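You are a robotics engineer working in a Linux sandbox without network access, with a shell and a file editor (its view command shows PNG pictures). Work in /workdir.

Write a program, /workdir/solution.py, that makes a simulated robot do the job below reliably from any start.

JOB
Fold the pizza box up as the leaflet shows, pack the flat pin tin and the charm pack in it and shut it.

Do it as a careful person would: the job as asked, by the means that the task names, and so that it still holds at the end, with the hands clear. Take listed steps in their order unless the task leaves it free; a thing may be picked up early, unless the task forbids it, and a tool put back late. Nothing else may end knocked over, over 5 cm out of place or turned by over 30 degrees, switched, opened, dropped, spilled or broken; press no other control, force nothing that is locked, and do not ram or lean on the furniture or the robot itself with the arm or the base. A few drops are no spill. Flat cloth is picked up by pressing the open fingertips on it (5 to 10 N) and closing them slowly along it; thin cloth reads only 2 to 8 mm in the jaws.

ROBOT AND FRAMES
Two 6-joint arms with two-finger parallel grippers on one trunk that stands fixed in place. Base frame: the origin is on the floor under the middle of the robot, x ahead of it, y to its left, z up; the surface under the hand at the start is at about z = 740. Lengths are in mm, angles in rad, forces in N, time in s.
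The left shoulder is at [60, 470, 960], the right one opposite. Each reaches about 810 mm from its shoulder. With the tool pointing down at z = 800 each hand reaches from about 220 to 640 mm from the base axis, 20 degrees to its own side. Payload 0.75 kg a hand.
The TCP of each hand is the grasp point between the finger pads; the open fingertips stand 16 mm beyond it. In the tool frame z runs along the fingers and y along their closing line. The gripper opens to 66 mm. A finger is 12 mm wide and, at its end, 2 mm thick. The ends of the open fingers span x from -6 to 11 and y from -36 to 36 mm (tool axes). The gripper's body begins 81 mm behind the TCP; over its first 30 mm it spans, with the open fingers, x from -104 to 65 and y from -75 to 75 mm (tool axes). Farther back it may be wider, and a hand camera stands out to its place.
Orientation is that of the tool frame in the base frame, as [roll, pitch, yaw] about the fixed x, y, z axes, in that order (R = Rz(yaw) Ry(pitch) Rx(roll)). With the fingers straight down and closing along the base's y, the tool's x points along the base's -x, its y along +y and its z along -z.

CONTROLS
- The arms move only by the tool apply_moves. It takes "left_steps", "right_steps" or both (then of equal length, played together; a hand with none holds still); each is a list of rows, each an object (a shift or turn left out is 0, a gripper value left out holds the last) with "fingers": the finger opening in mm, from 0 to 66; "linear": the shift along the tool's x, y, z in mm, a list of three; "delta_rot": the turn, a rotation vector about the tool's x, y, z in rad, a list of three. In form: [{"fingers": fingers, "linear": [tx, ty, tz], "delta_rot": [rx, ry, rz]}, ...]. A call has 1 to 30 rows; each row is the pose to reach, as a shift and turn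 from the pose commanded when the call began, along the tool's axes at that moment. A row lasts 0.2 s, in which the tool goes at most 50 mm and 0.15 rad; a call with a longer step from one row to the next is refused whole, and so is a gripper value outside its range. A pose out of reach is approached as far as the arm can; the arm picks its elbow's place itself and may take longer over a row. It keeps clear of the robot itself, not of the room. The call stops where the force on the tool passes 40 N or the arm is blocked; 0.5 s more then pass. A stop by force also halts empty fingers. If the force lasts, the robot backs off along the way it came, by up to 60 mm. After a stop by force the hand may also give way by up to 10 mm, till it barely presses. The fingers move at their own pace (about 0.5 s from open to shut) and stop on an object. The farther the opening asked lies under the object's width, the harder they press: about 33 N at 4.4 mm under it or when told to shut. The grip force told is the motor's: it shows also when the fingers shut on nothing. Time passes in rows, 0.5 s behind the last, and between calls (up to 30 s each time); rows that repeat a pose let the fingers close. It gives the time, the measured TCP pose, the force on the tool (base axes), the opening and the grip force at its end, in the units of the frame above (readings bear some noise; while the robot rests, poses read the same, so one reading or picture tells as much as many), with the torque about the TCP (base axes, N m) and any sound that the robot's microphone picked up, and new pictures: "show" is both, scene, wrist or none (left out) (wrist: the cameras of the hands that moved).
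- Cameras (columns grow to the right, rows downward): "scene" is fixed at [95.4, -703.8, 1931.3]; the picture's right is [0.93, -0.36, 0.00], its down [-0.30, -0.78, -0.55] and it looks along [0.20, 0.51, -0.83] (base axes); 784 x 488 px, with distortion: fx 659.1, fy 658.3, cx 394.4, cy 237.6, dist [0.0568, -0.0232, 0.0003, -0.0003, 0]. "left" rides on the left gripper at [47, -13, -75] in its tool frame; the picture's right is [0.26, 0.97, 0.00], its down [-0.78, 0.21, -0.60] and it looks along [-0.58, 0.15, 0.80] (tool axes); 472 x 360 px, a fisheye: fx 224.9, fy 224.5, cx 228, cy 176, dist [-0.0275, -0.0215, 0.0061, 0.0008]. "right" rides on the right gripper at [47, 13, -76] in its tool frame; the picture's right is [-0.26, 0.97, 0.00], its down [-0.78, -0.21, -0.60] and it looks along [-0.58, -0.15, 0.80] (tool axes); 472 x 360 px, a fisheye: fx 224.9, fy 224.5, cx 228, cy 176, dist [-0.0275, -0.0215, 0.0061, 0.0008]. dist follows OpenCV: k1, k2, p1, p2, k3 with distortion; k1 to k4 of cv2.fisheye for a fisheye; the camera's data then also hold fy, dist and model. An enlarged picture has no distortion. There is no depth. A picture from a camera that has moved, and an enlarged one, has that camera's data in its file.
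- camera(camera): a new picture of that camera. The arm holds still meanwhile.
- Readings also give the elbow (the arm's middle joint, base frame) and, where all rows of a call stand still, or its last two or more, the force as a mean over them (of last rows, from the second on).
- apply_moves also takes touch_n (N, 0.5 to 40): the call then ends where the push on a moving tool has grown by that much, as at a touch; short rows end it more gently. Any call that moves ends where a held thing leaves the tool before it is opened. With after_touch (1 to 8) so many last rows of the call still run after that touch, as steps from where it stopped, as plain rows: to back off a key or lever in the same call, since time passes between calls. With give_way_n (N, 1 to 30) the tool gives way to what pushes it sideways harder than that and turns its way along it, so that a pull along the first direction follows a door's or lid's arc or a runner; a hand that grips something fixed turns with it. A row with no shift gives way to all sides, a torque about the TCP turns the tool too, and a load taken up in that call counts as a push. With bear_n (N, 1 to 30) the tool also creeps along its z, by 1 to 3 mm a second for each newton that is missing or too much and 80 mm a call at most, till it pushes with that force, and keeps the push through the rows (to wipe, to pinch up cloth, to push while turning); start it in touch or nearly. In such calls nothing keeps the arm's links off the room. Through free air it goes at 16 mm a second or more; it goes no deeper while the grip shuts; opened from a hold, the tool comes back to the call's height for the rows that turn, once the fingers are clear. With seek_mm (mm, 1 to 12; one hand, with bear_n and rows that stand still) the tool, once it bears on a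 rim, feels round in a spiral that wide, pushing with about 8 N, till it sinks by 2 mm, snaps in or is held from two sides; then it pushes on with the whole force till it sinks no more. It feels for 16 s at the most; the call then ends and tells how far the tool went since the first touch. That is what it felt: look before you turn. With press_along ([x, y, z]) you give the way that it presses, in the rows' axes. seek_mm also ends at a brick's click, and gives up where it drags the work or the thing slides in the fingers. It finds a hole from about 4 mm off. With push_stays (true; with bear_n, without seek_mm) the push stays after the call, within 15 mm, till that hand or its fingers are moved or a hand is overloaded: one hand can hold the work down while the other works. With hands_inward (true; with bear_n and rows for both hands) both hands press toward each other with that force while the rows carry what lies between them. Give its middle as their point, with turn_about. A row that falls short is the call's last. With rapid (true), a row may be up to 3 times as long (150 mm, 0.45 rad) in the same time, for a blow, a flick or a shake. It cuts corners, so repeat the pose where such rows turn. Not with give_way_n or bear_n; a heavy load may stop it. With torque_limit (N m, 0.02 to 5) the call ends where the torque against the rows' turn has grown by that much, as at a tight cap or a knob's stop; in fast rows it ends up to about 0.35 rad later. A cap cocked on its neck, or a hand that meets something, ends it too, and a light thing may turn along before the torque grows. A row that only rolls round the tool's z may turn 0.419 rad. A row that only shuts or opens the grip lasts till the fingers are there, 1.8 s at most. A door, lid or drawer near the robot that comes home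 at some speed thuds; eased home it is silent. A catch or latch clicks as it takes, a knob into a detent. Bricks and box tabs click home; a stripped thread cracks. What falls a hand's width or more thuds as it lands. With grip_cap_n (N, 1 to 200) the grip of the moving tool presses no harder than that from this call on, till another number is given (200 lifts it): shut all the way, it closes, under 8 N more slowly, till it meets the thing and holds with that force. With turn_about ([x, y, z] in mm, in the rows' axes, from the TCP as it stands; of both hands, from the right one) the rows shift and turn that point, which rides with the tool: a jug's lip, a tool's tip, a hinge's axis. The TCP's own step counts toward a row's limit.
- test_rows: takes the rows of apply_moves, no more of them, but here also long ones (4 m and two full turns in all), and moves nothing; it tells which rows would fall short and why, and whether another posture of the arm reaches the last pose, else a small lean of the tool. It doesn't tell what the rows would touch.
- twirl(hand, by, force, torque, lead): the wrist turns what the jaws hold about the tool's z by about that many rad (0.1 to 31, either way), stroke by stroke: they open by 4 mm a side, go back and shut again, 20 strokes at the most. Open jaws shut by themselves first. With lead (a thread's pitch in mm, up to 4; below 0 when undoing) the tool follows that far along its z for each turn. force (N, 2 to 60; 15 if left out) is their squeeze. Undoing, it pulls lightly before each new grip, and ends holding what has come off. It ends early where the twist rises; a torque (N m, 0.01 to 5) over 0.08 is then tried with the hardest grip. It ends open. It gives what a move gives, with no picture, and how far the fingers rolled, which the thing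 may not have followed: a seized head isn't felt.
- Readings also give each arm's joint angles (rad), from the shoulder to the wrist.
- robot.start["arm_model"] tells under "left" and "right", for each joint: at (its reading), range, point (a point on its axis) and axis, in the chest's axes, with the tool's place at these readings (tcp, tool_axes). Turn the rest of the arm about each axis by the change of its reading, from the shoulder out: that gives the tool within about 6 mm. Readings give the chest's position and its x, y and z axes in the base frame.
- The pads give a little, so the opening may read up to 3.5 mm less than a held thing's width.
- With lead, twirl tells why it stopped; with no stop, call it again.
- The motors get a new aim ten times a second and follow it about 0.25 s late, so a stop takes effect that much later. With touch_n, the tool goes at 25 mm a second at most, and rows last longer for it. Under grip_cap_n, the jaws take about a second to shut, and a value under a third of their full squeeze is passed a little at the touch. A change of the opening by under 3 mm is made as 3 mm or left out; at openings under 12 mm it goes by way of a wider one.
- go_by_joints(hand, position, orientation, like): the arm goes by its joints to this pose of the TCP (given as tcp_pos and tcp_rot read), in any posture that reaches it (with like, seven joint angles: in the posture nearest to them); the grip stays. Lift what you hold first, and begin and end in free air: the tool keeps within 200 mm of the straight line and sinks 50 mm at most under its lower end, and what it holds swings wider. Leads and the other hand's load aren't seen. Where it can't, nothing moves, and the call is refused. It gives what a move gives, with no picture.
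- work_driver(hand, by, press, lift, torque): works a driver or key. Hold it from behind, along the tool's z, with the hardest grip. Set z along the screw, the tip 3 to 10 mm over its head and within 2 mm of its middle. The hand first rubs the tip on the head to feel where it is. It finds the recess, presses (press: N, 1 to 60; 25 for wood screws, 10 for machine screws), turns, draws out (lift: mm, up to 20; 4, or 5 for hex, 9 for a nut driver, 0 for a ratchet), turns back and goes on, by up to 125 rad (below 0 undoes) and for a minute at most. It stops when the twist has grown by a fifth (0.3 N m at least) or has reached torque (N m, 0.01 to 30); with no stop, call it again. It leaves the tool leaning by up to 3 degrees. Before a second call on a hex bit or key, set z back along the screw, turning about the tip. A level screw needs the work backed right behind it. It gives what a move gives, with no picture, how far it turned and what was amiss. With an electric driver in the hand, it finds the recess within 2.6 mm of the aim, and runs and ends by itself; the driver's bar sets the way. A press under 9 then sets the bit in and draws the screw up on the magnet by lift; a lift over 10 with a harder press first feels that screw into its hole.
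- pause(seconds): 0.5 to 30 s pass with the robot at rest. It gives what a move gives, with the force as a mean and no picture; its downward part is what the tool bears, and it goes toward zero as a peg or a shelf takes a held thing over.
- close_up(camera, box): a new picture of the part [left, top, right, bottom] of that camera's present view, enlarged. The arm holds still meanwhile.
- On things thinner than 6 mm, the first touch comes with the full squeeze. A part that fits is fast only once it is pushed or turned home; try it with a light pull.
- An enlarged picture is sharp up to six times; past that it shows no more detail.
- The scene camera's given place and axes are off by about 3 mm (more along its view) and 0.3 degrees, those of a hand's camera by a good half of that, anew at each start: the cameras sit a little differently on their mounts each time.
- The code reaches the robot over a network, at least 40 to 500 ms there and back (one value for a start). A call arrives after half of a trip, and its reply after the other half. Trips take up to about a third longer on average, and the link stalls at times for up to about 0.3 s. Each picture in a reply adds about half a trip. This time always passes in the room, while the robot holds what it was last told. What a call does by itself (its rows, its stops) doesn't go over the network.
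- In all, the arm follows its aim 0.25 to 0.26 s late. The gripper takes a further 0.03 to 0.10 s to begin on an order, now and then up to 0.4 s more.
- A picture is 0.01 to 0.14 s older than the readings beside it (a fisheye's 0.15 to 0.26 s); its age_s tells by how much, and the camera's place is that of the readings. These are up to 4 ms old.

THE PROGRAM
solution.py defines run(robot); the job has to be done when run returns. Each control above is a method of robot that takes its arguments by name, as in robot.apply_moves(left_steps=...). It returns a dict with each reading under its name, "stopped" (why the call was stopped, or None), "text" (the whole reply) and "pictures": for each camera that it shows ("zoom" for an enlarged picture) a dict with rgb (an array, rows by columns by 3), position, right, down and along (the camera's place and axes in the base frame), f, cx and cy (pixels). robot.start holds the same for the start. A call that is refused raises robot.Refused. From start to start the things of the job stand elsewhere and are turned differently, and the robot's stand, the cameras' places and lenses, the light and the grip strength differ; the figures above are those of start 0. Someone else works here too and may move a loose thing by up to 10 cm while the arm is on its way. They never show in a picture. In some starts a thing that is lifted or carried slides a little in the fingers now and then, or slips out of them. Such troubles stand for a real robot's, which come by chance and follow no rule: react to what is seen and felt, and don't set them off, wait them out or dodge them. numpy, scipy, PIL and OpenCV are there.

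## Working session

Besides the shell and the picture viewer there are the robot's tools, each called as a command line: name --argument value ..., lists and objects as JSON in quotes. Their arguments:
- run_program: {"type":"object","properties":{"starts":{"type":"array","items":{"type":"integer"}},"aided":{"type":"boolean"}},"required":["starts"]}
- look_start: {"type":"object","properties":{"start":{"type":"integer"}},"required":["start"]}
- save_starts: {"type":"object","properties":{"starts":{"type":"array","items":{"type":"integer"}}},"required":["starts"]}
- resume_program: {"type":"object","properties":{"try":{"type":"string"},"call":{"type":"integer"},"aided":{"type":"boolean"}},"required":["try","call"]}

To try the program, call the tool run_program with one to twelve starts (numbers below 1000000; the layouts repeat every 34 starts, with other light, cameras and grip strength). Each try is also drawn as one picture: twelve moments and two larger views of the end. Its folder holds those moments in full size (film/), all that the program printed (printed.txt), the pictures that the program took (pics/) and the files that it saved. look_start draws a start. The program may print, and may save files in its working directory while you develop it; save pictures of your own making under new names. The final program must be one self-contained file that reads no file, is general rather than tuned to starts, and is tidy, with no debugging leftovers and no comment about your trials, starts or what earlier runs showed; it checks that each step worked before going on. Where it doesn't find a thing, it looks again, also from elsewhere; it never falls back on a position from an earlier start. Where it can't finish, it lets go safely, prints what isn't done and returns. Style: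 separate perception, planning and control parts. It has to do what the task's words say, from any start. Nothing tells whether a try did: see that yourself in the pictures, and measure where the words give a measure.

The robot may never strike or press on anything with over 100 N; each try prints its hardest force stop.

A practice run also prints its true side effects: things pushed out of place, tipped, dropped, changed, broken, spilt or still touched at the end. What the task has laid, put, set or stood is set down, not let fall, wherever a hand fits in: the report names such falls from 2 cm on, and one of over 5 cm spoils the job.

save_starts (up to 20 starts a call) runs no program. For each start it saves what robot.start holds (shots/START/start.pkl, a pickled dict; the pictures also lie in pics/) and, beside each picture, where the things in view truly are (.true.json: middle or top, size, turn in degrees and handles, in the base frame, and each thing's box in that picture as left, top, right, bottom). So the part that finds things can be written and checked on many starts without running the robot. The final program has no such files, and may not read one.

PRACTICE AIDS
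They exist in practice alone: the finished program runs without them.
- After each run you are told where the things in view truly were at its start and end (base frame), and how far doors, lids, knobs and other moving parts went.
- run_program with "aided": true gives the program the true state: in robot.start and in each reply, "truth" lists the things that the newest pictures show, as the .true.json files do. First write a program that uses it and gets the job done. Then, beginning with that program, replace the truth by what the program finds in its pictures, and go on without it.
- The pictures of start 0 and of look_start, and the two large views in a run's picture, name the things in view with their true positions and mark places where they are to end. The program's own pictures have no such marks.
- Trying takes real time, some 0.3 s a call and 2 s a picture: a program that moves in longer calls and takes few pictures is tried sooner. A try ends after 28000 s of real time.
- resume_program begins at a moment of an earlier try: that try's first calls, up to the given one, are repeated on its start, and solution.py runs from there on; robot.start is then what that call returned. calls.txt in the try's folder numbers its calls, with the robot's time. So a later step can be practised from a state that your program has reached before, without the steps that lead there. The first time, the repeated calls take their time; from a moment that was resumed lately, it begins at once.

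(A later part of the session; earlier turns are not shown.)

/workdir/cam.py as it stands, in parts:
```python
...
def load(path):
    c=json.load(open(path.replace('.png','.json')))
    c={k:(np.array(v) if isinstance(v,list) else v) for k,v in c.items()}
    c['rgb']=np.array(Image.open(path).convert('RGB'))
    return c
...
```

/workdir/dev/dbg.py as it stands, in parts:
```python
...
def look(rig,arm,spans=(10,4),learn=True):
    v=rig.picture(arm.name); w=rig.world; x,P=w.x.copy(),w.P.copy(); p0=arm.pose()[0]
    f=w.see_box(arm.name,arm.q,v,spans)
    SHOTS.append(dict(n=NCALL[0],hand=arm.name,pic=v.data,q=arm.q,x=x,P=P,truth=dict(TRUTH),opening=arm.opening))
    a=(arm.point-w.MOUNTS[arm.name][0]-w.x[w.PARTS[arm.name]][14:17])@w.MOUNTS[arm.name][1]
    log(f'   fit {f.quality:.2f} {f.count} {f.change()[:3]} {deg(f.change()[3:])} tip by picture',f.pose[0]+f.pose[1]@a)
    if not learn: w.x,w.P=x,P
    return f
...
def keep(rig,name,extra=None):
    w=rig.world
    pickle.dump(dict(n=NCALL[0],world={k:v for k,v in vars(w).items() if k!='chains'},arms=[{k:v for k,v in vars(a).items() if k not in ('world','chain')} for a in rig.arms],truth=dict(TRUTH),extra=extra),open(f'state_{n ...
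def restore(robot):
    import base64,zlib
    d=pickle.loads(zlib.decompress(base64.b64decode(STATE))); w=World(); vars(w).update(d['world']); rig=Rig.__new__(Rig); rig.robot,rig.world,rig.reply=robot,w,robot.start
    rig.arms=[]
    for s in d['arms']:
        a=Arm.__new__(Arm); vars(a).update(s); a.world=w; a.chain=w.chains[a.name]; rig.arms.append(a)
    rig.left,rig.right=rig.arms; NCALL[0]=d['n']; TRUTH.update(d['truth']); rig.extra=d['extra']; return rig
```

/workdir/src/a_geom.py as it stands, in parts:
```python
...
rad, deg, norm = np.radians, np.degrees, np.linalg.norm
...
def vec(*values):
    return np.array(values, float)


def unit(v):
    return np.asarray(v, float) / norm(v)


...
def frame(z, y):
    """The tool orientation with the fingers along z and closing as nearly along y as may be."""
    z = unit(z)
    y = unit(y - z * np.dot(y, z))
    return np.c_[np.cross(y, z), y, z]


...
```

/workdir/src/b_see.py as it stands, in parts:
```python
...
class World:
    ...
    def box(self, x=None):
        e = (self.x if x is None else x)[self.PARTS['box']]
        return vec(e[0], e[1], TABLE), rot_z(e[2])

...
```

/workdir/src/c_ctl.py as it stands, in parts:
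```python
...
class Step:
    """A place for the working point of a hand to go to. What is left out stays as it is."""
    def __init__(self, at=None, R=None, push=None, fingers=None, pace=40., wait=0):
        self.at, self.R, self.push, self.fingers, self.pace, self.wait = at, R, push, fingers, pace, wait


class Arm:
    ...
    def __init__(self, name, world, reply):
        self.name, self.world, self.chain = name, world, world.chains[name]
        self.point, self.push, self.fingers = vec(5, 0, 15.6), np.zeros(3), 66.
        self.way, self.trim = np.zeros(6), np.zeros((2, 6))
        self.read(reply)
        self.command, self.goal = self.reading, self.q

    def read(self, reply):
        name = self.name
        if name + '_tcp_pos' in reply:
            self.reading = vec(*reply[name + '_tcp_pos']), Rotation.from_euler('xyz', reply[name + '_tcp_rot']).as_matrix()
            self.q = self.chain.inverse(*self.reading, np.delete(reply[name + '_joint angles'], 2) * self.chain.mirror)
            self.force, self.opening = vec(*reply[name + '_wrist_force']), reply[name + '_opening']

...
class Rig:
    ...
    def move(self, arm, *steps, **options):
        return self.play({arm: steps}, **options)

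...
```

```bash
cd /workdir && cat src/c_ctl.py dev/dbg.py mk.sh st.py
```

```text
# ======================================================================== control

class Step:
    """A place for the working point of a hand to go to. What is left out stays as it is."""

    def __init__(self, at=None, R=None, push=None, fingers=None, pace=40., wait=0):
        self.at, self.R, self.push, self.fingers, self.pace, self.wait = at, R, push, fingers, pace, wait


class Arm:
    """Leads a point of one hand along true places, and aims past them by what sag, friction and a push take away."""
    SAG = vec(0, -2.3, -.1, 0, .3, 0), vec(0, 57.8, 21.9, 108, 55, -148)
    FRICTION = vec(2.7, 5, 6.1, 2.7, 5, 3.8), vec(.2, .585, .5, .23, .1, .06)
    STIFFNESS = vec(250, 260, 500, 55, 100, 30)

    def __init__(self, name, world, reply):
        self.name, self.world, self.chain = name, world, world.chains[name]
        self.point, self.push, self.fingers = vec(5, 0, 15.6), np.zeros(3), 66.
        self.way, self.trim = np.zeros(6), np.zeros((2, 6))
        self.read(reply)
        self.command, self.goal = self.reading, self.q

    def read(self, reply):
        name = self.name
        if name + '_tcp_pos' in reply:
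            self.reading = vec(*reply[name + '_tcp_pos']), Rotation.from_euler('xyz', reply[name + '_tcp_rot']).as_matrix()
            self.q = self.chain.inverse(*self.reading, np.delete(reply[name + '_joint angles'], 2) * self.chain.mirror)
            self.force, self.opening = vec(*reply[name + '_wrist_force']), reply[name + '_opening']

    def pose(self, q=None):
        """The true place of the working point and the tool's true axes."""
        p, R = self.world.tool(self.name, self.q if q is None else q)
        return p + R @ self.point, R

    def aim(self):
        return self.pose(self.goal)

    def joints(self, at, R):
        return self.world.readings(self.name, at - R @ self.point, R, self.goal)

    def play(self, q):
        """The middle and the half width of the band in which each joint comes to rest off its command."""
        bend = (self.SAG[1] * self.chain.levers(q, vec(10, 0, -110), -Z)
                - 1000 * self.chain.levers(q, self.point, self.push) / self.STIFFNESS)
        return (self.SAG[0] + bend) / 1000, (self.FRICTION[0] + self.FRICTION[1] * np.abs(bend)) / 1000

    def shares(self):
        return np.array([1 + self.way, 1 - self.way]) / 2

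    def rows(self, steps):
        """The commanded poses and openings for these steps, one for each row."""
        rows, last = [], self.command
        for step in steps:
            (p0, R0), f0 = self.aim(), self.push
            p1, R1, f1 = (old if new is None else np.asarray(new, float)
                          for old, new in ((p0, step.at), (R0, step.R), (f0, step.push)))
            self.fingers = self.fingers if step.fingers is None else step.fingers
            swing = rotvec(R0.T @ R1)
            count = int(max(norm(p1 - p0) / step.pace, norm(swing) / min(.13, step.pace / 150), norm(f1 - f0) / 4)) + 1
            for share in np.arange(1, count + 1) / count:
                q = self.joints(p0 + (p1 - p0) * share, R0 @ turn(swing * share))
                self.way = np.clip(self.way + (q - self.goal) / .002, -1, 1)
                self.goal, self.push = q, f0 + (f1 - f0) * share
                middle, half = self.play(q)
                p, R = self.chain.forward(q - middle + self.way * half - (self.shares() * self.trim).sum(0))[:2]
                rest = rotvec(last[1].T @ R)
                parts = int(max(norm(p - last[0]) / 48, norm(rest) / .145)) + 1
                rows += [(last[0] + (p - last[0]) * k / parts, last[1] @ turn(rest * k / parts), self.fingers)
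                         for k in range(1, parts + 1)]
                last = p, R
            rows += [(*last, self.fingers)] * step.wait
        return rows

    def learn(self):
        """Notes, after a free move, by how much each joint missed on its present way."""
        self.trim = np.clip(self.trim + self.shares() * (self.q - self.goal), -.01, .01)

    def settle(self):
        """Takes the place where the hand has come to rest as its goal."""
        self.goal = self.q


class Rig:
    """The robot: plays steps with one hand or both and takes pictures."""

    def __init__(self, robot, world):
        self.robot, self.world, self.reply = robot, world, robot.start
        self.left, self.right = self.arms = [Arm(name, world, robot.start) for name in ('left', 'right')]

    def call(self, control, **arguments):
        self.reply = getattr(self.robot, control)(**arguments)
        for arm in self.arms:
            arm.read(self.reply)
        return self.reply

    def play(self, plans, free=False, **options):
        """Plays each arm's steps, all at once. Tells whether they ran to their end."""
        rows = {arm: arm.rows(steps) for arm, steps in plans.items()}
        length = max(map(len, rows.values()))
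        for first in range(0, length, 30):
            parts = {arm: (r + r[-1:] * length)[first:min(first + 30, length)] for arm, r in rows.items()}
            steps = {arm.name + '_steps': [dict(linear=((p - arm.command[0]) @ arm.command[1]).tolist(), fingers=float(f),
                                                delta_rot=rotvec(arm.command[1].T @ R).tolist()) for p, R, f in part]
                     for arm, part in parts.items()}
            stopped = self.call('apply_moves', **steps, **options)['stopped']
            for arm, part in parts.items():
                arm.command = arm.reading if stopped else part[-1][:2]
                if stopped:
                    arm.goal, arm.push, arm.way = arm.q, np.zeros(3), np.zeros(6)
            if stopped:
                return False
        for arm in plans if free else ():
            arm.learn()
        return True

    def move(self, arm, *steps, **options):
        return self.play({arm: steps}, **options)

    def sync(self, arm):
        """Makes the commanded pose known again, by going to a pose just above the present one."""
        p, R = arm.reading[0] + 15 * Z, arm.reading[1]
        self.call('go_by_joints', hand=arm.name, position=p.tolist(), like=np.insert(arm.q * arm.chain.mirror, 2, 0).tolist(),
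                  orientation=Rotation.from_matrix(R).as_euler('xyz').tolist())
        arm.command, arm.goal, arm.push = (p, R), arm.q, np.zeros(3)
        middle, half = arm.play(arm.q)
        arm.way = np.clip((arm.chain.inverse(p, R, arm.q) - arm.q + middle) / half, -1, 1)

    def picture(self, name):
        return View(self.call('camera', camera=name)['pictures'][name])


# ---- development helpers
import pickle, time
np.set_printoptions(precision=1, suppress=True, linewidth=170)
LOG=open('log.txt','w')
def log(*a): print(*a,file=LOG,flush=True)
TRUTH={}; NCALL=[0]; SHOTS=[]; MOVES=[]
def note(r):
    for x in r.get('truth') or []: TRUTH[x['name'].replace('pizza box ','')]=x
def angles_now():
    t=TRUTH
    if 'pizza box' not in t: return ''
    return f"{t['pizza box']['centre']} {t['pizza box']['yaw']} {t['pizza box']['tilt']} "+' '.join(f"{k}={v['now']}" for k,v in t.items() if abs(v.get('now',0))>0.4)
_call=Rig.call
def call(self,control,**kw):
    r=_call(self,control,**kw); NCALL[0]+=1; note(r)
    extra=' | '.join(l for l in r['text'].split('\n') if not l.startswith(('clock','left_','right_','chest','left joints','right joints')))
    if r.get('stopped') or (extra and control not in ('camera','close_up')): log(f'  !#{NCALL[0]}',r.get('stopped'),extra[:300])
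    if control in ('camera','close_up') and r.get('truth'): log(f'  #{NCALL[0]} T',angles_now())
    return r
Rig.call=call
_play=Rig.play
def play(self,plans,tag='',**kw):
    free=kw.pop('free',False); ok=_play(self,plans,**kw); o,B=self.world.box()
    for a in plans:
        MOVES.append(dict(n=NCALL[0],hand=a.name,free=free,q=a.q,goal=a.goal,way=a.way,cmd=a.chain.inverse(*a.command,a.q),push=a.push,F=a.force,point=a.point))
        p,R=a.pose(); p1,R1=a.aim()
        log(f"#{NCALL[0]} {a.name[0]} {tag} aim {(p1-o)@B} err {(p-p1)@B} rot {deg(rotvec(R@R1.T))} F {a.force} o {a.opening}")
    return ok
Rig.play=play
def zoom(rig,p,w=130):
    v=View(rig.robot.start['pictures']['scene']) if 'scene' in rig.robot.start.get('pictures',{}) else rig.picture('scene')
    u,v=v.project(np.array(p,float)); return rig.call('close_up',camera='scene',box=[int(u-w/2),int(v-w*.31),int(u+w/2),int(v+w*.31)])
def lean(toward,degrees,closing):
    return frame(unit(toward)*np.sin(rad(degrees))-Z*np.cos(rad(degrees)),closing)
def look(rig,arm,spans=(10,4),learn=True):
    v=rig.picture(arm.name); w=rig.world; x,P=w.x.copy(),w.P.copy(); p0=arm.pose()[0]
    f=w.see_box(arm.name,arm.q,v,spans)
    SHOTS.append(dict(n=NCALL[0],hand=arm.name,pic=v.data,q=arm.q,x=x,P=P,truth=dict(TRUTH),opening=arm.opening))
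    a=(arm.point-w.MOUNTS[arm.name][0]-w.x[w.PARTS[arm.name]][14:17])@w.MOUNTS[arm.name][1]
    log(f'   fit {f.quality:.2f} {f.count} {f.change()[:3]} {deg(f.change()[3:])} tip by picture',f.pose[0]+f.pose[1]@a)
    if not learn: w.x,w.P=x,P
    return f
def calibrate(rig):
    w=rig.world; o,B=w.box(); L,R=rig.arms
    for a in rig.arms: log('fingers',w.see_fingers(a.name,View(rig.robot.start['pictures'][a.name]),a.opening))
    for a in rig.arms: rig.sync(a)
    rig.play({L:[Step(vec(300,300,950),frame(-Z,Y))]},free=True)
    for a,s in ((R,-1),(L,1)):
        u=unit((o-a.chain.shoulder)*(1,1,0)); side=np.cross(Z,u)
        for i,(p,t,roll) in enumerate((((-60,s*60,130),15,0),((-40,s*110,70),30,s*.8),((-20,s*30,60),25,-s*.8))):
            rig.move(a,Step(o+p,lean(u,t,side)@rot_z(roll)),free=True); look(rig,a,(36,12,4) if i==0 else (16,6))
        if a is R: rig.move(a,Step(o+(-100,-260,160),lean(Y,10,-X)),free=True)
def save(rig): pickle.dump(SHOTS,open('shots.pkl','wb')); pickle.dump(MOVES,open('moves.pkl','wb'))
def begin(robot):
    note(robot.start); w=World(); c=TRUTH['pizza box']['centre']; w.set_box(vec(c[0],c[1],0),(.5,.1)); return Rig(robot,w)
def keep(rig,name,extra=None):
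    w=rig.world
    pickle.dump(dict(n=NCALL[0],world={k:v for k,v in vars(w).items() if k!='chains'},arms=[{k:v for k,v in vars(a).items() if k not in ('world','chain')} for a in rig.arms],truth=dict(TRUTH),extra=extra),open(f'state_{name}.pkl','wb')); log(f'== state {name} at call {NCALL[0]}'); save(rig)
def restore(robot):
    import base64,zlib
    d=pickle.loads(zlib.decompress(base64.b64decode(STATE))); w=World(); vars(w).update(d['world']); rig=Rig.__new__(Rig); rig.robot,rig.world,rig.reply=robot,w,robot.start
    rig.arms=[]
    for s in d['arms']:
        a=Arm.__new__(Arm); vars(a).update(s); a.world=w; a.chain=w.chains[a.name]; rig.arms.append(a)
    rig.left,rig.right=rig.arms; NCALL[0]=d['n']; TRUTH.update(d['truth']); rig.extra=d['extra']; return rig
#!/bin/sh
cd /workdir; cat src/a_geom.py src/b_see.py src/c_ctl.py dev/dbg.py "$@" > solution.py; python3 -m py_compile solution.py
import sys,glob,base64,zlib,pickle
f=sorted(glob.glob(f'/workdir/runs/{sys.argv[1]}*/state_{sys.argv[2]}.pkl'))[0]; b=open(f,'rb').read()
open('/workdir/dev/state.py','w').write('STATE=%r\n'%base64.b64encode(zlib.compress(b)).decode()); print(f.split('/')[-2],'call',pickle.loads(b)['n'])
```

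```bash
cd /workdir && for f in dev/e8.py dev/e9.py dev/e10.py mont.py; do echo "## $f"; cat $f; done; cat runs/020_start22/log.txt | cut -c1-200; ls runs/020_start22 runs/020_start22/pics | head -80
```

```text
## dev/e8.py
def run(robot):
    rig=begin(robot); L,R=rig.arms; w=rig.world; calibrate(rig); o,B=w.box()
    A=lean(vec(0,-1,0),35,X); h=vec(-55,50,0)
    rig.move(L,Step(o+h+40*Z,A,fingers=0),Step(o+h+12*Z,pace=8),free=True)
    rig.move(L,Step(o+h+6*Z,pace=4),Step(push=-22*Z),tag='hold')
    t=20; x=-120
    A=lean(Y,t,Y); R.point=vec(5,-33,15.6)
    rig.move(R,Step(o+(x,-160,50),A),Step(o+(x,-158,12),pace=8),free=True); look(rig,R)
    o,B=w.box()
    rig.move(R,Step(o+(x,-158,.8),pace=4),Step(push=-6*Z),tag='down')
    rig.move(R,Step(o+(x,-149.8,.8),push=vec(0,4,-6),pace=3),tag='slide')
    rig.move(R,Step(push=vec(0,8,-6)),tag='push'); look(rig,R,learn=False)
    dy=np.clip((R.pose()[0]-o)[1]+149.8,-2,5)
    def arc(a,r=56.3,back=0): a=rad(a); return o+(x,dy-93.5-r*np.cos(a)-back*np.sin(a),1.5+r*np.sin(a)-back*np.cos(a))
    def rp(a,f): return f*vec(0,np.cos(rad(a)),-np.sin(rad(a)))
    for a in (4,10,17,25,33,40):
        rig.move(R,Step(arc(a,back=.7),push=rp(a,8),pace=2),tag=f'lift {a}'); look(rig,R,learn=False)
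    rig.move(R,Step(arc(30,back=.7),push=rp(30,5),pace=3),tag='lower'); look(rig,R,learn=False)
    rig.move(R,Step(push=0*Z),Step(arc(30,68),pace=4),tag='away'); look(rig,R,learn=False)
    rig.move(R,Step(arc(0,66)+Z,pace=5),tag='low',free=True); look(rig,R,learn=False)
    rig.move(R,Step(arc(0,40)+Z,pace=5),tag='under'); look(rig,R,learn=False)
    for a in (60,80,100,125):
        rig.move(R,*[Step(arc(b,40,3),pace=6) for b in range(10,a+1,10)],tag=f'push {a}'); look(rig,R,learn=False)
        rig.move(R,*[Step(arc(b,40,3),pace=10) for b in range(a,19,-20)],tag='back',free=True); look(rig,R,learn=False)
    rig.call('pause',seconds=20); look(rig,R,learn=False)
    save(rig)
## dev/e9.py
def run(robot):
    rig=begin(robot); L,R=rig.arms; w=rig.world; calibrate(rig); o,B=w.box(); keep(rig,'cal')
    A=lean(vec(0,-1,0),35,X); y=-10
    rig.move(L,Step(o+(30,y,40),A,fingers=0),Step(o+(30,y,12),pace=8),free=True)
    rig.move(L,Step(o+(30,y,5),pace=4),Step(push=-25*Z),tag='hold')
    t=20
    A=lean(X,t,-X); R.point=vec(5,33,15.6)
    rig.move(R,Step(o+(-147,-150,80),A),Step(o+(-147,y,50),A),Step(o+(-147,y,12),pace=8),free=True); look(rig,R)
    o,B=w.box()
    rig.move(R,Step(o+(-147,y,1),pace=4),Step(push=-3*Z),tag='down')
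    rig.move(R,Step(o+(-141,y,1),push=vec(4,0,-3),pace=3),tag='slide')
    F=20
    rig.play({R:[Step(push=vec(F,0,-3))],L:[Step(push=vec(-F*.6,0,-25))]},tag='push'); look(rig,R,learn=False)
    def arc(a,r=49.5,back=0): a=rad(a); return o+(-91.5-r*np.cos(a)-back*np.sin(a),y,1.5+r*np.sin(a)-back*np.cos(a))
    def rp(a,f,t): return f*vec(np.cos(rad(a)),0,-np.sin(rad(a)))+t*vec(np.sin(rad(a)),0,np.cos(rad(a)))
    for a in (4,10,17,25,33,42):
        rig.move(R,Step(arc(a,back=.7),push=rp(a,F,min(a/4,4)),pace=2),tag=f'lift {a}'); look(rig,R,learn=False)
    keep(rig,'lifted')
    rig.play({R:[Step(arc(20,back=.7),push=rp(20,6,0),pace=3)],L:[Step(push=-20*Z)]},tag='lower'); look(rig,R,learn=False)
    rig.move(R,Step(push=0*Z),Step(arc(20,62),pace=4),Step(arc(0,62)+Z,pace=5),tag='away',free=True); look(rig,R,learn=False)
    keep(rig,'away')
## dev/e10.py
def run(robot):
    rig=restore(robot); L,R=rig.arms; w=rig.world; o,B=w.box(); o=o+X
    def arc(a,r=49.5,back=0,y=-10): a=rad(a); return o+(-91.5-r*np.cos(a)-back*np.sin(a),y,1.5+r*np.sin(a)-back*np.cos(a))
    def rp(a,f,t): return f*vec(np.cos(rad(a)),0,-np.sin(rad(a)))+t*vec(np.sin(rad(a)),0,np.cos(rad(a)))
    rig.move(R,Step(o+(-147,-10,8),lean(X,40,-X)),Step(o+(-147,-10,1.7),pace=3),Step(push=-2*Z),tag='down')
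    rig.move(R,Step(o+(-139,-10,1.7),push=vec(8,0,-2),pace=3),tag='in'); look(rig,R,learn=False)
    rig.move(R,*[Step(arc(a,max(36,47-a/3),2),push=rp(a,3,6),pace=3) for a in (4,8,15,25,35,45)],tag='up'); look(rig,R,learn=False)
    rig.move(R,Step(arc(15,40,2),push=0*Z,pace=5),tag='back'); look(rig,R,learn=False)
    # hold at the front instead
    A=lean(vec(0,-1,0),35,X)
    rig.move(L,Step(o+(30,-10,20),push=0*Z),Step(o+(30,80,20),fingers=66),Step(o+(30,80,5),pace=4),Step(push=-25*Z),tag='hold')
    y=-60; rig.move(R,Step(arc(12,42,2,y),lean(X,20,-X)))
    last=20
    for a in (60,90,110,130,150,170):
        rig.move(R,*[Step(arc(b,40,2,y),push=rp(b,0,4),pace=6) for b in range(last,a+1,10)],tag=f'push {a}'); look(rig,R,learn=False); last=a
        if a in (90,130,170):
            zoom(rig,o+(-60,0,20),220); last=int(a*.4)//10*10
            rig.move(R,*[Step(arc(b,40,2,y),push=0*Z,pace=10) for b in range(a,last-1,-10)],tag='back',free=True); look(rig,R,learn=False)
    keep(rig,'end')
## mont.py
import sys,glob
from PIL import Image,ImageDraw
run=sorted(glob.glob('runs/'+sys.argv[1]+'*'))[0]; pat=sys.argv[2] if len(sys.argv)>2 else '*'
fs=sorted(f for p in pat.split(',') for f in glob.glob(f'{run}/pics/{p}.png'))
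cols=int(sys.argv[3]) if len(sys.argv)>3 else 4; w=int(sys.argv[4]) if len(sys.argv)>4 else 472; h=int(w*.7)
W=Image.new('RGB',(w*cols,h*((len(fs)+cols-1)//cols)))
for i,f in enumerate(fs):
    im=Image.open(f).convert('RGB'); s=min(w/im.width,h/im.height); im=im.resize((int(im.width*s),int(im.height*s)),Image.LANCZOS); ImageDraw.Draw(im).text((3,3),f.split('/')[-1][:-4],fill=(255,0,0)); W.paste(im,(w*(i%cols),h*(i//cols)))
W.save('m0.png')
#41 r down aim [-146.   -10.     1.7] err [0.6 0.3 0.3] rot [-0.1 -0.1  0.3] F [-1.  -3.3  7.1] o 65.8
#42 r in aim [-138.   -10.     1.7] err [ 1.5 -0.6  0.2] rot [-0.2 -0.2  0.6] F [-10.8 -10.8   7.9] o 66.0
  #43 T [442.0, -40.0, 741.0] -180.0 0 right side=5.2
   fit 0.72 275 [-1.9 -0.7 -1.1] [-0.1  0.   0.2] tip by picture [-138.7  -11.     0.5]
#44 r up aim [-117.4  -10.    25.5] err [-2.6  2.7  3.4] rot [ 0.4 -0.2  0.3] F [-7.9 -2.  -8.3] o 66.0
  #45 T [445.0, -39.0, 741.0] 180.0 0 right side=42.5
   fit 0.52 262 [-0.3 -0.8 -0.8] [-0.1  0.2  0.1] tip by picture [-120.9   -7.9   27.9]
#46 r back aim [-129.7  -10.     9.9] err [ 0.8 -0.8 -0.5] rot [-0.2 -0.1  0.2] F [2.2 3.3 4.5] o 66.0
  #47 T [445.0, -39.0, 741.0] 180.0 0 right side=19.4
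   fit 0.57 273 [-0.2 -1.  -0.9] [-0.   0.3  0.1] tip by picture [-129.9  -11.5    8.3]
#48 l hold aim [31. 80.  5.] err [ 1.5 -0.7 -0.1] rot [-0.1 -0.3 -0.1] F [-7.8  6.1 23.1] o 65.5
#49 r  aim [-132.   -60.     8.3] err [-0.4  0.7 -1. ] rot [ 0.  -0.2  0.2] F [ 5.6 12.6 -6.6] o 66.0
#50 r push 60 aim [-112.3  -60.    35.1] err [-2.4 -0.7 -1.7] rot [-0.1  0.   0.1] F [ -5.9  -2.  -11.3] o 66.0
  #51 T [443.0, -36.0, 742.0] -180.0 0 right side=56.1 back wall=-0.7
   fit 0.45 312 [-0.7 -0.6 -0.8] [-0.1  0.3 -0. ] tip by picture [-116.   -61.3   32.6]
#52 r push 90 aim [-92.5 -60.   41.5] err [-2.2 -0.6 -1. ] rot [-0.1  0.1  0.3] F [-13.5 -11.9   3.6] o 66.0
  #53 T [443.0, -36.0, 741.0] -180.0 0 right side=82.2 front wall=0.5 left front ear=0.5
   fit 0.51 277 [-0.3 -0.9 -0.7] [-0.2  0.2 -0.2] tip by picture [-95.6 -61.7  39.6]
  #54 T [443.0, -36.0, 741.0] -180.0 0 right side=82.4 front wall=0.5 left front ear=0.5
  #55 T [443.0, -36.0, 741.0] -180.0 0 right side=82.5 front wall=0.5 left front ear=0.5
#56 r back aim [-126.2  -60.    19.8] err [ 0.4 -0.3 -1. ] rot [-0.1 -0.2  0.1] F [3.  3.2 4.6] o 66.0
  #57 T [443.0, -36.0, 741.0] -180.0 0 right side=43.8 front wall=0.5 left front ear=0.5
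   fit 0.36 319 [-0.6 -0.5 -0.9] [-0.2  0.2 -0. ] tip by picture [-126.9  -60.9   17.7]
#58 r push 110 aim [-78.7 -60.   39.8] err [-1.   1.2  1.6] rot [ 0.2 -0.3  0.1] F [-12.  -11.1   4. ] o 66.0
  #59 T [443.0, -36.0, 741.0] -180.0 0 right side=103.5 front wall=0.5 left front ear=0.5
   fit 0.49 277 [-0.7 -1.  -0.8] [-0.2  0.3 -0.1] tip by picture [-81.2 -60.   40.4]
#60 r push 130 aim [-66.3 -60.   33.4] err [1.3 1.1 1.7] rot [ 0.  -0.2  0.3] F [-11.   -9.6   6.6] o 66.0
  #61 T [443.0, -36.0, 741.0] -180.0 0 right side=126.7 front wall=0.5 left front ear=0.5
   fit 0.49 267 [-0.7 -1.1 -0.8] [-0.2  0.3 -0.1] tip by picture [-66.4 -60.1  34.2]
  #62 T [443.0, -36.0, 741.0] -180.0 0 right side=126.7 front wall=0.5 left front ear=0.5
  #63 T [443.0, -36.0, 741.0] -180.0 0 right side=126.8 front wall=0.5 left front ear=0.5
#64 r back aim [-117.8  -60.    30.9] err [0.1 0.7 0.6] rot [ 0.1 -0.4  0.3] F [ 4.4  4.9 -0.6] o 66.0
  #65 T [443.0, -36.0, 741.0] -180.0 0 right side=69.5 front wall=0.5 left front ear=0.5
   fit 0.32 284 [-0.2 -0.5 -0.8] [-0.2  0.3 -0.1] tip by picture [-118.6  -59.9   30.5]
#66 r push 150 aim [-56.9 -60.   23.2] err [-0.9  0.3  4.7] rot [ 0.  -0.2  0.7] F [-16.  -16.6  12.3] o 66.0
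  #67 T [443.0, -36.0, 741.0] -180.0 0 right side=142.3 right back ear=-15.6 right front ear=-15.6 left front ear=0.5
   fit 0.47 245 [-0.5 -0.9 -0.9] [-0.2  0.3 -0.1] tip by picture [-58.8 -60.7  26.9]
#68 r push 170 aim [-51.5 -60.   10.4] err [-1.3  0.1 11.1] rot [-0.1 -0.3  0.8] F [-18.2 -17.7  23.4] o 66.0
  #69 T [444.0, -36.0, 741.0] -180.0 0 right side=156.9 right back ear=-61.9 right front ear=-61.9 left front ear=0.5
   fit 0.43 260 [-0.8 -0.9 -0.9] [-0.2  0.3 -0.1] tip by picture [-54.2 -60.9  20.5]
  #70 T [444.0, -36.0, 741.0] -180.0 0 right side=159.5 right back ear=-73.3 right front ear=-73.4 left front ear=0.5
  #71 T [444.0, -36.0, 741.0] -180.0 0 right side=159.6 right back ear=-73.8 right front ear=-73.8 left front ear=0.5
#72 r back aim [-112.3  -60.    35.1] err [ 0.3 -0.2  0.5] rot [ 0.1 -0.  -0.1] F [ 8.2 12.5 -4.1] o 66.0
  #73 T [444.0, -36.0, 741.0] -180.0 0 right side=89.8 right back ear=-37.2 right front ear=-37.2 left front ear=0.5
   fit 0.36 318 [-1.3 -0.6 -0.8] [-0.2  0.3  0.1] tip by picture [-114.   -60.8   34.7]
== state end at call 73
runs/020_start22:
calls.txt
film
film.png
log.txt
moves.pkl
pics
printed.txt
shots.pkl
solution.py
state_end.pkl

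runs/020_start22/pics:
051_right.json
051_right.png
054_right.json
054_right.png
057_right.json
057_right.png
059_right.json
059_right.png
064_right.json
064_right.png
067_right.json
067_right.png
068_scene.json
068_scene.png
069_zoom.json
069_zoom.png
071_right.json
071_right.png
074_right.json
074_right.png
076_right.json
076_right.png
077_scene.json
077_scene.png
078_zoom.json
078_zoom.png
080_right.json
080_right.png
083_right.json
083_right.png
085_right.json
085_right.png
086_scene.json
086_scene.png
087_zoom.json
087_zoom.png
089_right.json
089_right.png
```

View /workdir/start0/pics/000_scene.png

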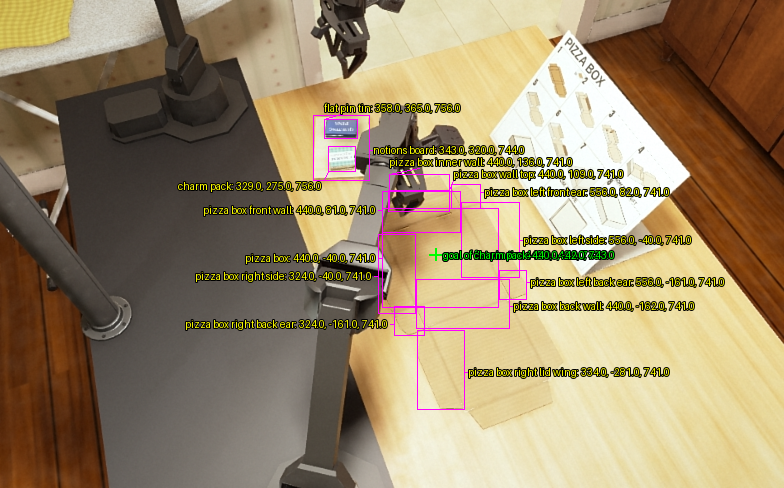

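```bash
cd /workdir && python3 mont.py 020 '*_zoom,064_right,074_right,089_right' 3 600
```

```text
(no output)
```

View /workdir/m0.png

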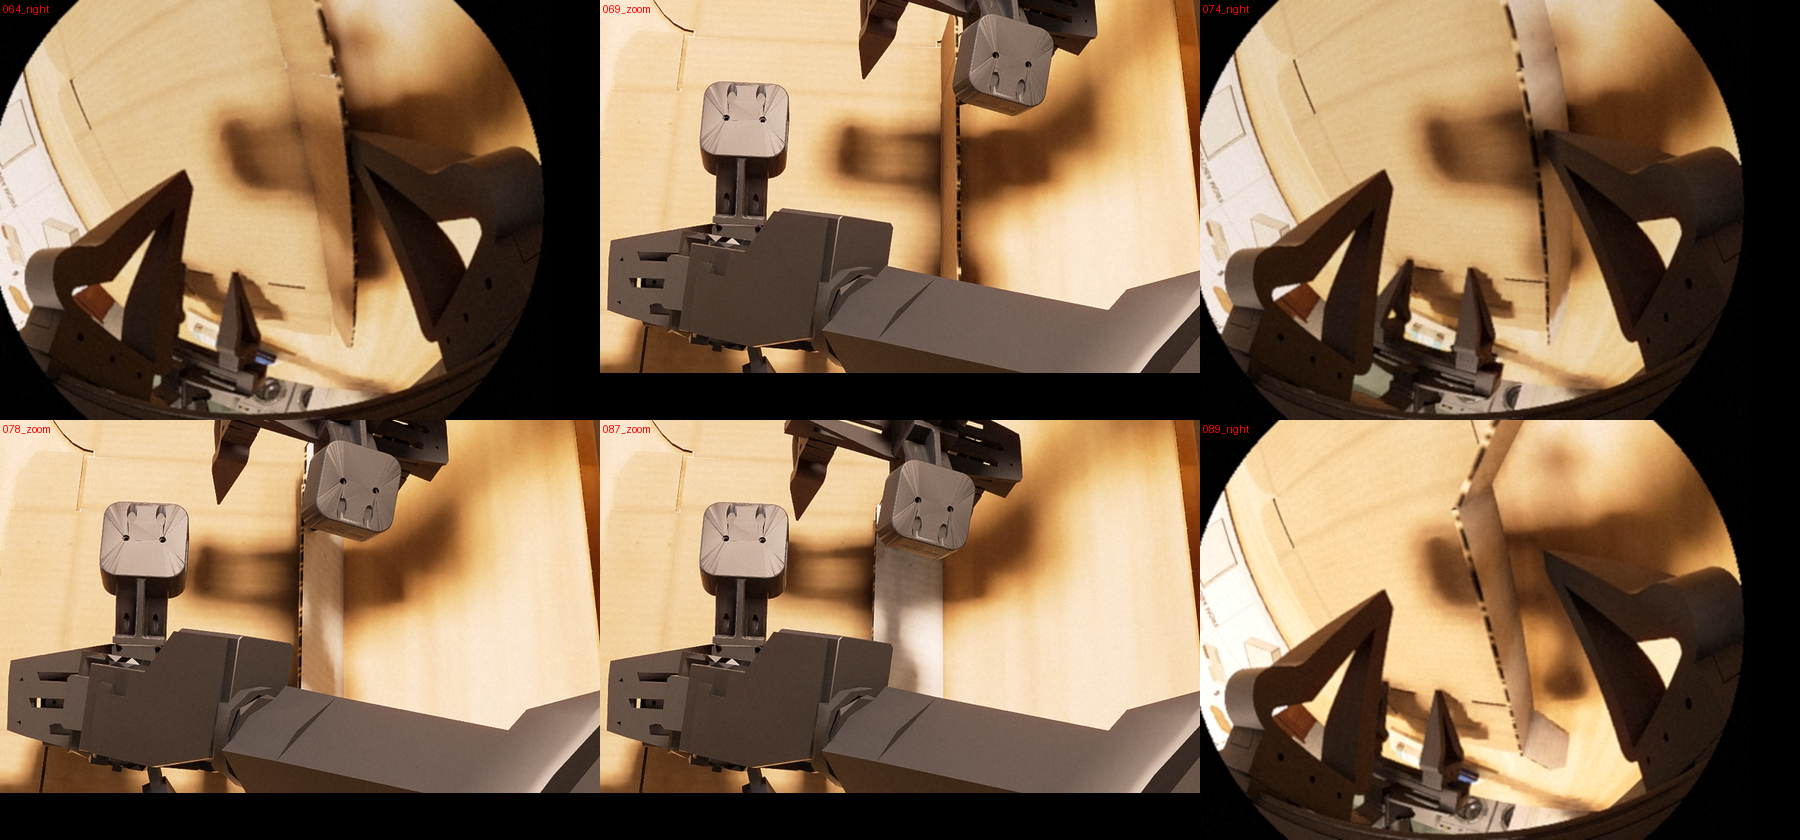

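```bash
cd /workdir && python3 - <<'E'
import re
s=open('src/c_ctl.py').read()
s=s.replace('''    def __init__(self, at=None, R=None, push=None, fingers=None, pace=40., wait=0):
        self.at, self.R, self.push, self.fingers, self.pace, self.wait = at, R, push, fingers, pace, wait
''','''    def __init__(self, at=None, R=None, push=None, fingers=None, point=None, pace=40., wait=0):
        self.at, self.R, self.push, self.fingers, self.point = at, R, push, fingers, point
        self.pace, self.wait = pace, wait
''')
s=s.replace('''        for step in steps:
            (p0, R0), f0''','''        for step in steps:
            self.point = self.point if step.point is None else step.point
            (p0, R0), f0''')
open('src/c_ctl.py','w').write(s)
E
cat > dev/e11.py <<'E'
def run(robot):
    rig=restore(robot); L,R=rig.arms; w=rig.world; o,B=w.box()
    rig.move(L,Step(vec(300,300,950),frame(-Z,Y)))
    out=-X; hinge=o+(-91.5,-60,0); W=49.5
    def P(u,z): return hinge+out*u+Z*z
    def jaws(I,O,gap=None,**k):
        c=unit(O-I); A=frame(-Z-c*np.dot(-Z,c),c); g=norm(O-I) if gap is None else gap
        return Step(I,A,point=vec(5,-g/2,15.6),**k)
    I=P(-12,3); O=P(53.8,-1)
    rig.move(R,jaws(I+60*Z,O+60*Z,66),jaws(I+10*Z,O+10*Z,66,pace=10)); look(rig,R)
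    rig.move(R,jaws(I,O,66,pace=4),Step(push=-26*Z),tag='down'); look(rig,R,learn=False)
    I=P(-11,3)
    rig.move(R,jaws(I,P(W,-.5),fingers=0,wait=5),grip_cap_n=20,tag='squeeze'); look(rig,R,learn=False)
    def E(a,r=W,b=1.5): a=rad(a); return P(r*np.cos(a)+b*np.sin(a),1.5+r*np.sin(a)-b*np.cos(a))
    for a in (5,10,20,30,40,50):
        rig.move(R,jaws(I,E(a),pace=6),tag=f'lift {a}'); look(rig,R,learn=False)
    keep(rig,'s50')
E
python3 st.py 019 cal; ./mk.sh dev/state.py dev/e11.py
```

```text
019_start22 call 16
```

resume_program --try "019_start22" --call 16 --aided true

```text
start 22: the program ran to its end; ended at 55 s after 19 calls; force stops 0; side effects: swap box right side is still touched; picture: runs/021_start22/film.png
truly, at the start (base frame, mm): pizza box middle [440.0, -40.0, 741.0], turned -180.0 degrees; flat pin tin middle [493.0, 300.0, 756.0], turned -125.0 degrees; pizza box inside top [440.0, -42.0, 743.0], turned -180.0 degrees; charm pack middle [574.0, 252.0, 756.0], turned -116.0 degrees; pizza box inner wall middle [440.0, 136.0, 741.0], turned to 0.0 degrees (shut 90.0, open 0.0); notions board middle [533.0, 276.0, 744.0], turned -121.0 degrees; pizza box wall top middle [440.0, 109.0, 741.0], turned to -0.0 degrees (shut 90.0, open 0.0); pizza box right side middle [324.0, -40.0, 741.0], turned to 0.0 degrees (shut 90.0, open 0.0); pizza box right back ear middle [324.0, -161.0, 741.0], turned to 0.0 degrees (shut 90.0, open 0.0); pizza box front wall middle [440.0, 81.0, 741.0], turned to -0.0 degrees (shut 90.0, open 0.0); pizza box back wall middle [440.0, -162.0, 741.0], turned to -0.0 degrees (shut 90.0, open 0.0); pizza box right front ear middle [324.0, 82.0, 741.0], turned to -0.0 degrees (shut 90.0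, open 0.0); pizza box left front ear middle [556.0, 82.0, 741.0], turned to -0.0 degrees (shut 90.0, open 0.0); pizza box right lid wing middle [334.0, -281.0, 741.0], turned to 0.0 degrees (shut 90.0, open 0.0); pizza box lid middle [440.0, -278.0, 741.0], turned to 0.0 degrees (shut 90.0, open 0.0); pizza box left side middle [556.0, -40.0, 741.0], turned to 0.0 degrees (shut 90.0, open 0.0)
truly, at the end (base frame, mm): pizza box middle [444.0, -38.0, 741.0], turned 180.0 degrees; flat pin tin middle [493.0, 300.0, 756.0], turned -125.0 degrees; pizza box inside top [444.0, -39.0, 743.0], turned 180.0 degrees; charm pack middle [574.0, 252.0, 756.0], turned -116.0 degrees; pizza box right side middle [334.0, -37.0, 758.0], turned to 41.0 degrees (shut 90.0, open 0.0); pizza box right back ear middle [334.0, -158.0, 758.0], turned to 0.3 degrees (shut 90.0, open 0.0); pizza box back wall middle [444.0, -159.0, 742.0], turned to 0.2 degrees (shut 90.0, open 0.0); pizza box right front ear middle [335.0, 85.0, 758.0], turned to 0.1 degrees (shut 90.0, open 0.0); pizza box right lid wing middle [337.0, -278.0, 742.0], turned to 0.0 degrees (shut 90.0, open 0.0); pizza box front wall middle [445.0, 84.0, 742.0], turned to 0.1 degrees (shut 90.0, open 0.0); pizza box lid middle [443.0, -275.0, 742.0], turned to -0.2 degrees (shut 90.0, open 0.0); pizza box left side middle [560.0, -38.0, 742.0], turned to 0.0 degrees (shut 90.0, open 0.0); pizza box left back ear middle [560.0, -159.0, 742.0], turned to 0.0 degrees (shut 90.0, open 0.0); pizza box wall top middle [445.0, 112.0, 742.0], turned to 0.0 degrees (shut 90.0, open 0.0); pizza box inner wall middle [445.0, 139.0, 742.0], turned to -0.0 degrees (shut 90.0, open 0.0); pizza box left lid wing middle [549.0, -279.0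, 742.0], turned to -0.0 degrees (shut 90.0, open 0.0)
truly, parts that move: pizza box inner wall turns from 90 (shut) to 0 (open) degrees: 0 at the start, 0 to 0 on the way, -0 at the end; pizza box wall top turns from 90 (shut) to 0 (open) degrees: -0 at the start, -0 to -0 on the way, 0 at the end; pizza box right side turns from 90 (shut) to 0 (open) degrees: 0 at the start, 0 to 41 on the way, 41 at the end; pizza box right back ear turns from 90 (shut) to 0 (open) degrees: 0 at the start, 0 to 0.3 on the way, 0.3 at the end; pizza box front wall turns from 90 (shut) to 0 (open) degrees: -0 at the start, -0 to 0.1 on the way, 0.1 at the end; pizza box back wall turns from 90 (shut) to 0 (open) degrees: -0 at the start, -0 to 0.2 on the way, 0.2 at the end; pizza box right front ear turns from 90 (shut) to 0 (open) degrees: -0 at the start, -0 to 0.1 on the way, 0.1 at the end; pizza box left front ear turns from 90 (shut) to 0 (open) degrees: -0 at the start, -0 to -0 on the way, -0 at the end
```

```bash
cd /workdir && cat runs/021*/log.txt | cut -c1-200; python3 mont.py 021 '*_right' 5 380
```

```text
#17 l  aim [-140.   340.2  210. ] err [0.2 0.1 0.7] rot [ 0.2 -0.  -0.1] F [ 9.  -6.6 -0.5] o 66.0
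#18 r  aim [-79.5 -60.   13. ] err [-1.4 -1.6 -1.5] rot [-0.3  0.1 -0.1] F [ 0.  -0.7  4.7] o 66.0
  #19 T [440.0, -40.0, 741.0] -180.0 0 
   fit 0.65 285 [-0.1  0.2 -0.6] [-0.1  0.1  0.1] tip by picture [-81.6 -61.3  10.7]
#20 r down aim [-79.6 -60.    3. ] err [-1.5 -1.6  1.4] rot [-0.3  0.2  0.1] F [ 1.4 -0.4 29.8] o 65.7
  #21 T [440.0, -40.0, 741.0] -180.0 0 
   fit 0.69 265 [-0.1  0.3  0. ] [0.  0.1 0.1] tip by picture [-81.6 -61.    4.3]
#22 r squeeze aim [-80.5 -60.    3. ] err [-5.2 -1.3  0.4] rot [-0.8  0.9  0.1] F [-14.1 -16.5  30.6] o 52.0
  #23 T [438.0, -40.0, 741.0] 180.0 0 right side=0.8
   fit 0.59 240 [1.3 0.3 0.2] [-0.  -0.1  0. ] tip by picture [-84.6 -60.7   3.6]
#24 r lift 5 aim [-80.5 -60.    3. ] err [-5.2 -0.8  0.2] rot [-0.3  0.6 -0. ] F [-15.4 -15.9  28.9] o 51.9
  #25 T [438.0, -40.0, 741.0] 180.0 0 right side=5.3
   fit 0.42 223 [ 0.8 -0.1 -0.1] [-0.1 -0.1 -0. ] tip by picture [-85.  -60.8   3.2]
#26 r lift 10 aim [-80.5 -60.    3. ] err [-4.9 -0.6  0.2] rot [-0.5  0.4  0. ] F [-16.  -15.8  28. ] o 51.8
  #27 T [438.0, -40.0, 741.0] 180.0 0 right side=9.7
   fit 0.45 215 [ 0.8 -0.3 -0.2] [-0.1 -0.1  0.1] tip by picture [-84.6 -60.7   3. ]
#28 r lift 20 aim [-80.5 -60.    3. ] err [-4.9 -0.5 -0.4] rot [-0.3  0.6  0.1] F [-16.9 -14.6  26.8] o 51.3
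  #29 T [439.0, -40.0, 741.0] 180.0 0 right side=18.7
   fit 0.48 211 [-0.1 -0.2 -0.4] [-0.1 -0.1  0.1] tip by picture [-85.7 -60.6   2.2]
#30 r lift 30 aim [-80.5 -60.    3. ] err [-5.8  0.1 -0.8] rot [-0.6  0.4  0.5] F [-18.9 -14.8  27.4] o 45.4
  #31 T [441.0, -39.0, 741.0] 180.0 0 right side=24.3
   fit 0.32 179 [-1.2 -0.7 -0.3] [-0.1  0.1  0.1] tip by picture [-88.  -60.6   1.9]
#32 r lift 40 aim [-80.5 -60.    3. ] err [-6.   0.2 -1.1] rot [-0.5  0.3  0.5] F [-20.3 -16.   26.1] o 45.4
  #33 T [442.0, -39.0, 741.0] 180.0 0 right side=32.7
   fit 0.30 174 [-1.3 -0.4 -0.3] [-0.2  0.1  0. ] tip by picture [-88.3 -60.3   1.6]
#34 r lift 50 aim [-80.5 -60.    3. ] err [-4.5  1.  -0.9] rot [-0.3  0.   0.7] F [-20.6 -15.2  27.4] o 44.5
  #35 T [444.0, -38.0, 741.0] 180.0 0 right side=41.0
   fit 0.34 172 [-2.2 -1.5  0.1] [-0.3  0.3  0. ] tip by picture [-88.  -60.8   2.3]
== state s50 at call 35
```

View /workdir/m0.png

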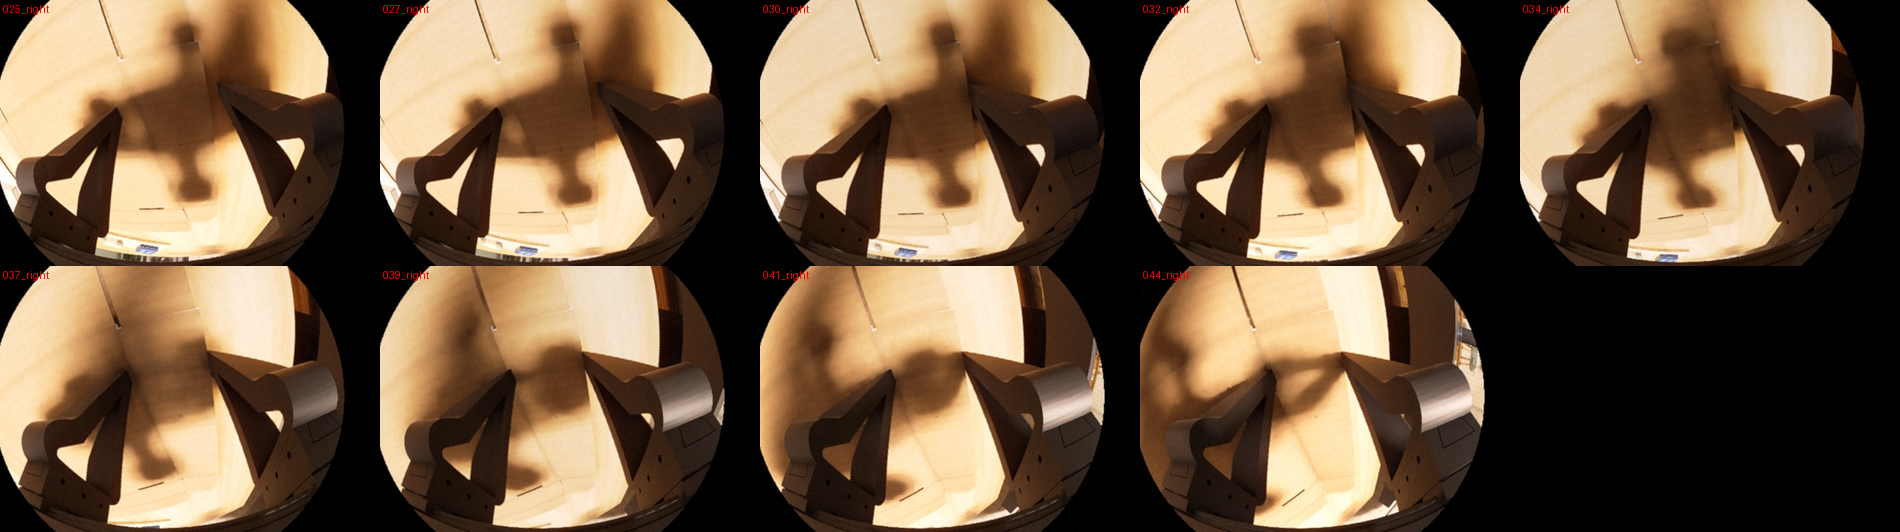

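```bash
cd /workdir && python3 - <<'E'
import json,glob
t=json.load(open('shots/22/pics/'+[f for f in __import__('os').listdir('shots/22/pics') if 'scene' in f and 'true' in f][0])) if glob.glob('shots/22/pics/*true*') else None
print(glob.glob('shots/22/*'),glob.glob('shots/22/pics/*'))
print(json.dumps(t)[:1500])
E
cat runs/021*/calls.txt | head -30 | cut -c1-200
```

```text
['shots/22/start.pkl', 'shots/22/pics'] ['shots/22/pics/000_scene.png', 'shots/22/pics/000_left.json', 'shots/22/pics/000_left.png', 'shots/22/pics/000_scene.json', 'shots/22/pics/000_scene.true.json', 'shots/22/pics/000_right.true.json', 'shots/22/pics/000_right.png', 'shots/22/pics/000_left.true.json', 'shots/22/pics/000_right.json']
{"time_s": 0.0, "things": [{"name": "pizza box", "centre": [440.0, -40.0, 741.0], "size": [183.0, 193.0, 3.0], "yaw": -180.0, "tilt": 0, "foot_top_z": [740.0, 743.0], "box": [351, 178, 454, 268]}, {"name": "flat pin tin", "centre": [493.0, 300.0, 756.0], "size": [75.0, 48.0, 16.0], "yaw": -125.0, "tilt": 0, "foot_top_z": [748.0, 764.0], "box": [324, 369, 383, 430]}, {"name": "pizza box inside", "top": [440.0, -42.0, 743.0], "size": [156.0, 156.0], "yaw": -180.0}, {"name": "charm pack", "centre": [574.0, 252.0, 756.0], "size": [57.0, 57.0, 16.0], "yaw": -116.0, "tilt": 0, "foot_top_z": [748.0, 764.0], "box": [276, 339, 330, 391]}, {"name": "pizza box inner wall", "centre": [440.0, 136.0, 741.0], "handles": [[440.0, 152.0, 741.0]], "moves": "turns", "axis": [1.0, 0.0, 0.0], "pivot": [440.0, 112.0, 741.0], "now": 0.0, "shut_open": [90.0, 0.0], "box": [343, 290, 451, 323]}, {"name": "notions board", "centre": [533.0, 276.0, 744.0], "size": [130.0, 190.0, 8.0], "yaw": -121.0, "tilt": 0, "foot_top_z": [740.0, 748.0], "box": [251, 319, 406, 460]}, {"name": "pizza box wall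 top", "centre": [440.0, 109.0, 741.0], "moves": "turns", "axis": [1.0, 0.0, 0.0], "pivot": [440.0, 105.0, 741.0], "now": -0.0, "shut_open": [90.0, 0.0], "box": [344, 287, 451, 296]}, {"name": "pizza box right side", "centre": [324.0, -40.0, 741.0], "moves": "turns", "axis": [0.0, 1.0, 0.0], "pivot": [349.0, -40.0, 741.0], "now": 0.0, "shut_open": [90.0, 0.0], "box": [453, 243, 482, 268]}, {"name": "pizza box right 
1 1.0 s go_by_joints
2 2.2 s go_by_joints
3 3.9 s apply_moves
4 6.1 s apply_moves
5 6.5 s camera
6 9.2 s apply_moves
7 9.6 s camera
8 13.3 s apply_moves
9 13.7 s camera
10 17.4 s apply_moves
11 20.1 s apply_moves
12 20.5 s camera
13 23.5 s apply_moves
14 24.0 s camera
15 27.8 s apply_moves
16 28.2 s camera
17 31.5 s apply_moves
18 34.8 s apply_moves
19 35.1 s camera
20 38.3 s apply_moves
21 38.6 s camera
22 41.0 s apply_moves
23 41.4 s camera
24 43.0 s apply_moves
25 43.3 s camera
26 44.9 s apply_moves
27 45.2 s camera
28 47.2 s apply_moves
29 47.6 s camera
30 49.5 s apply_moves
```

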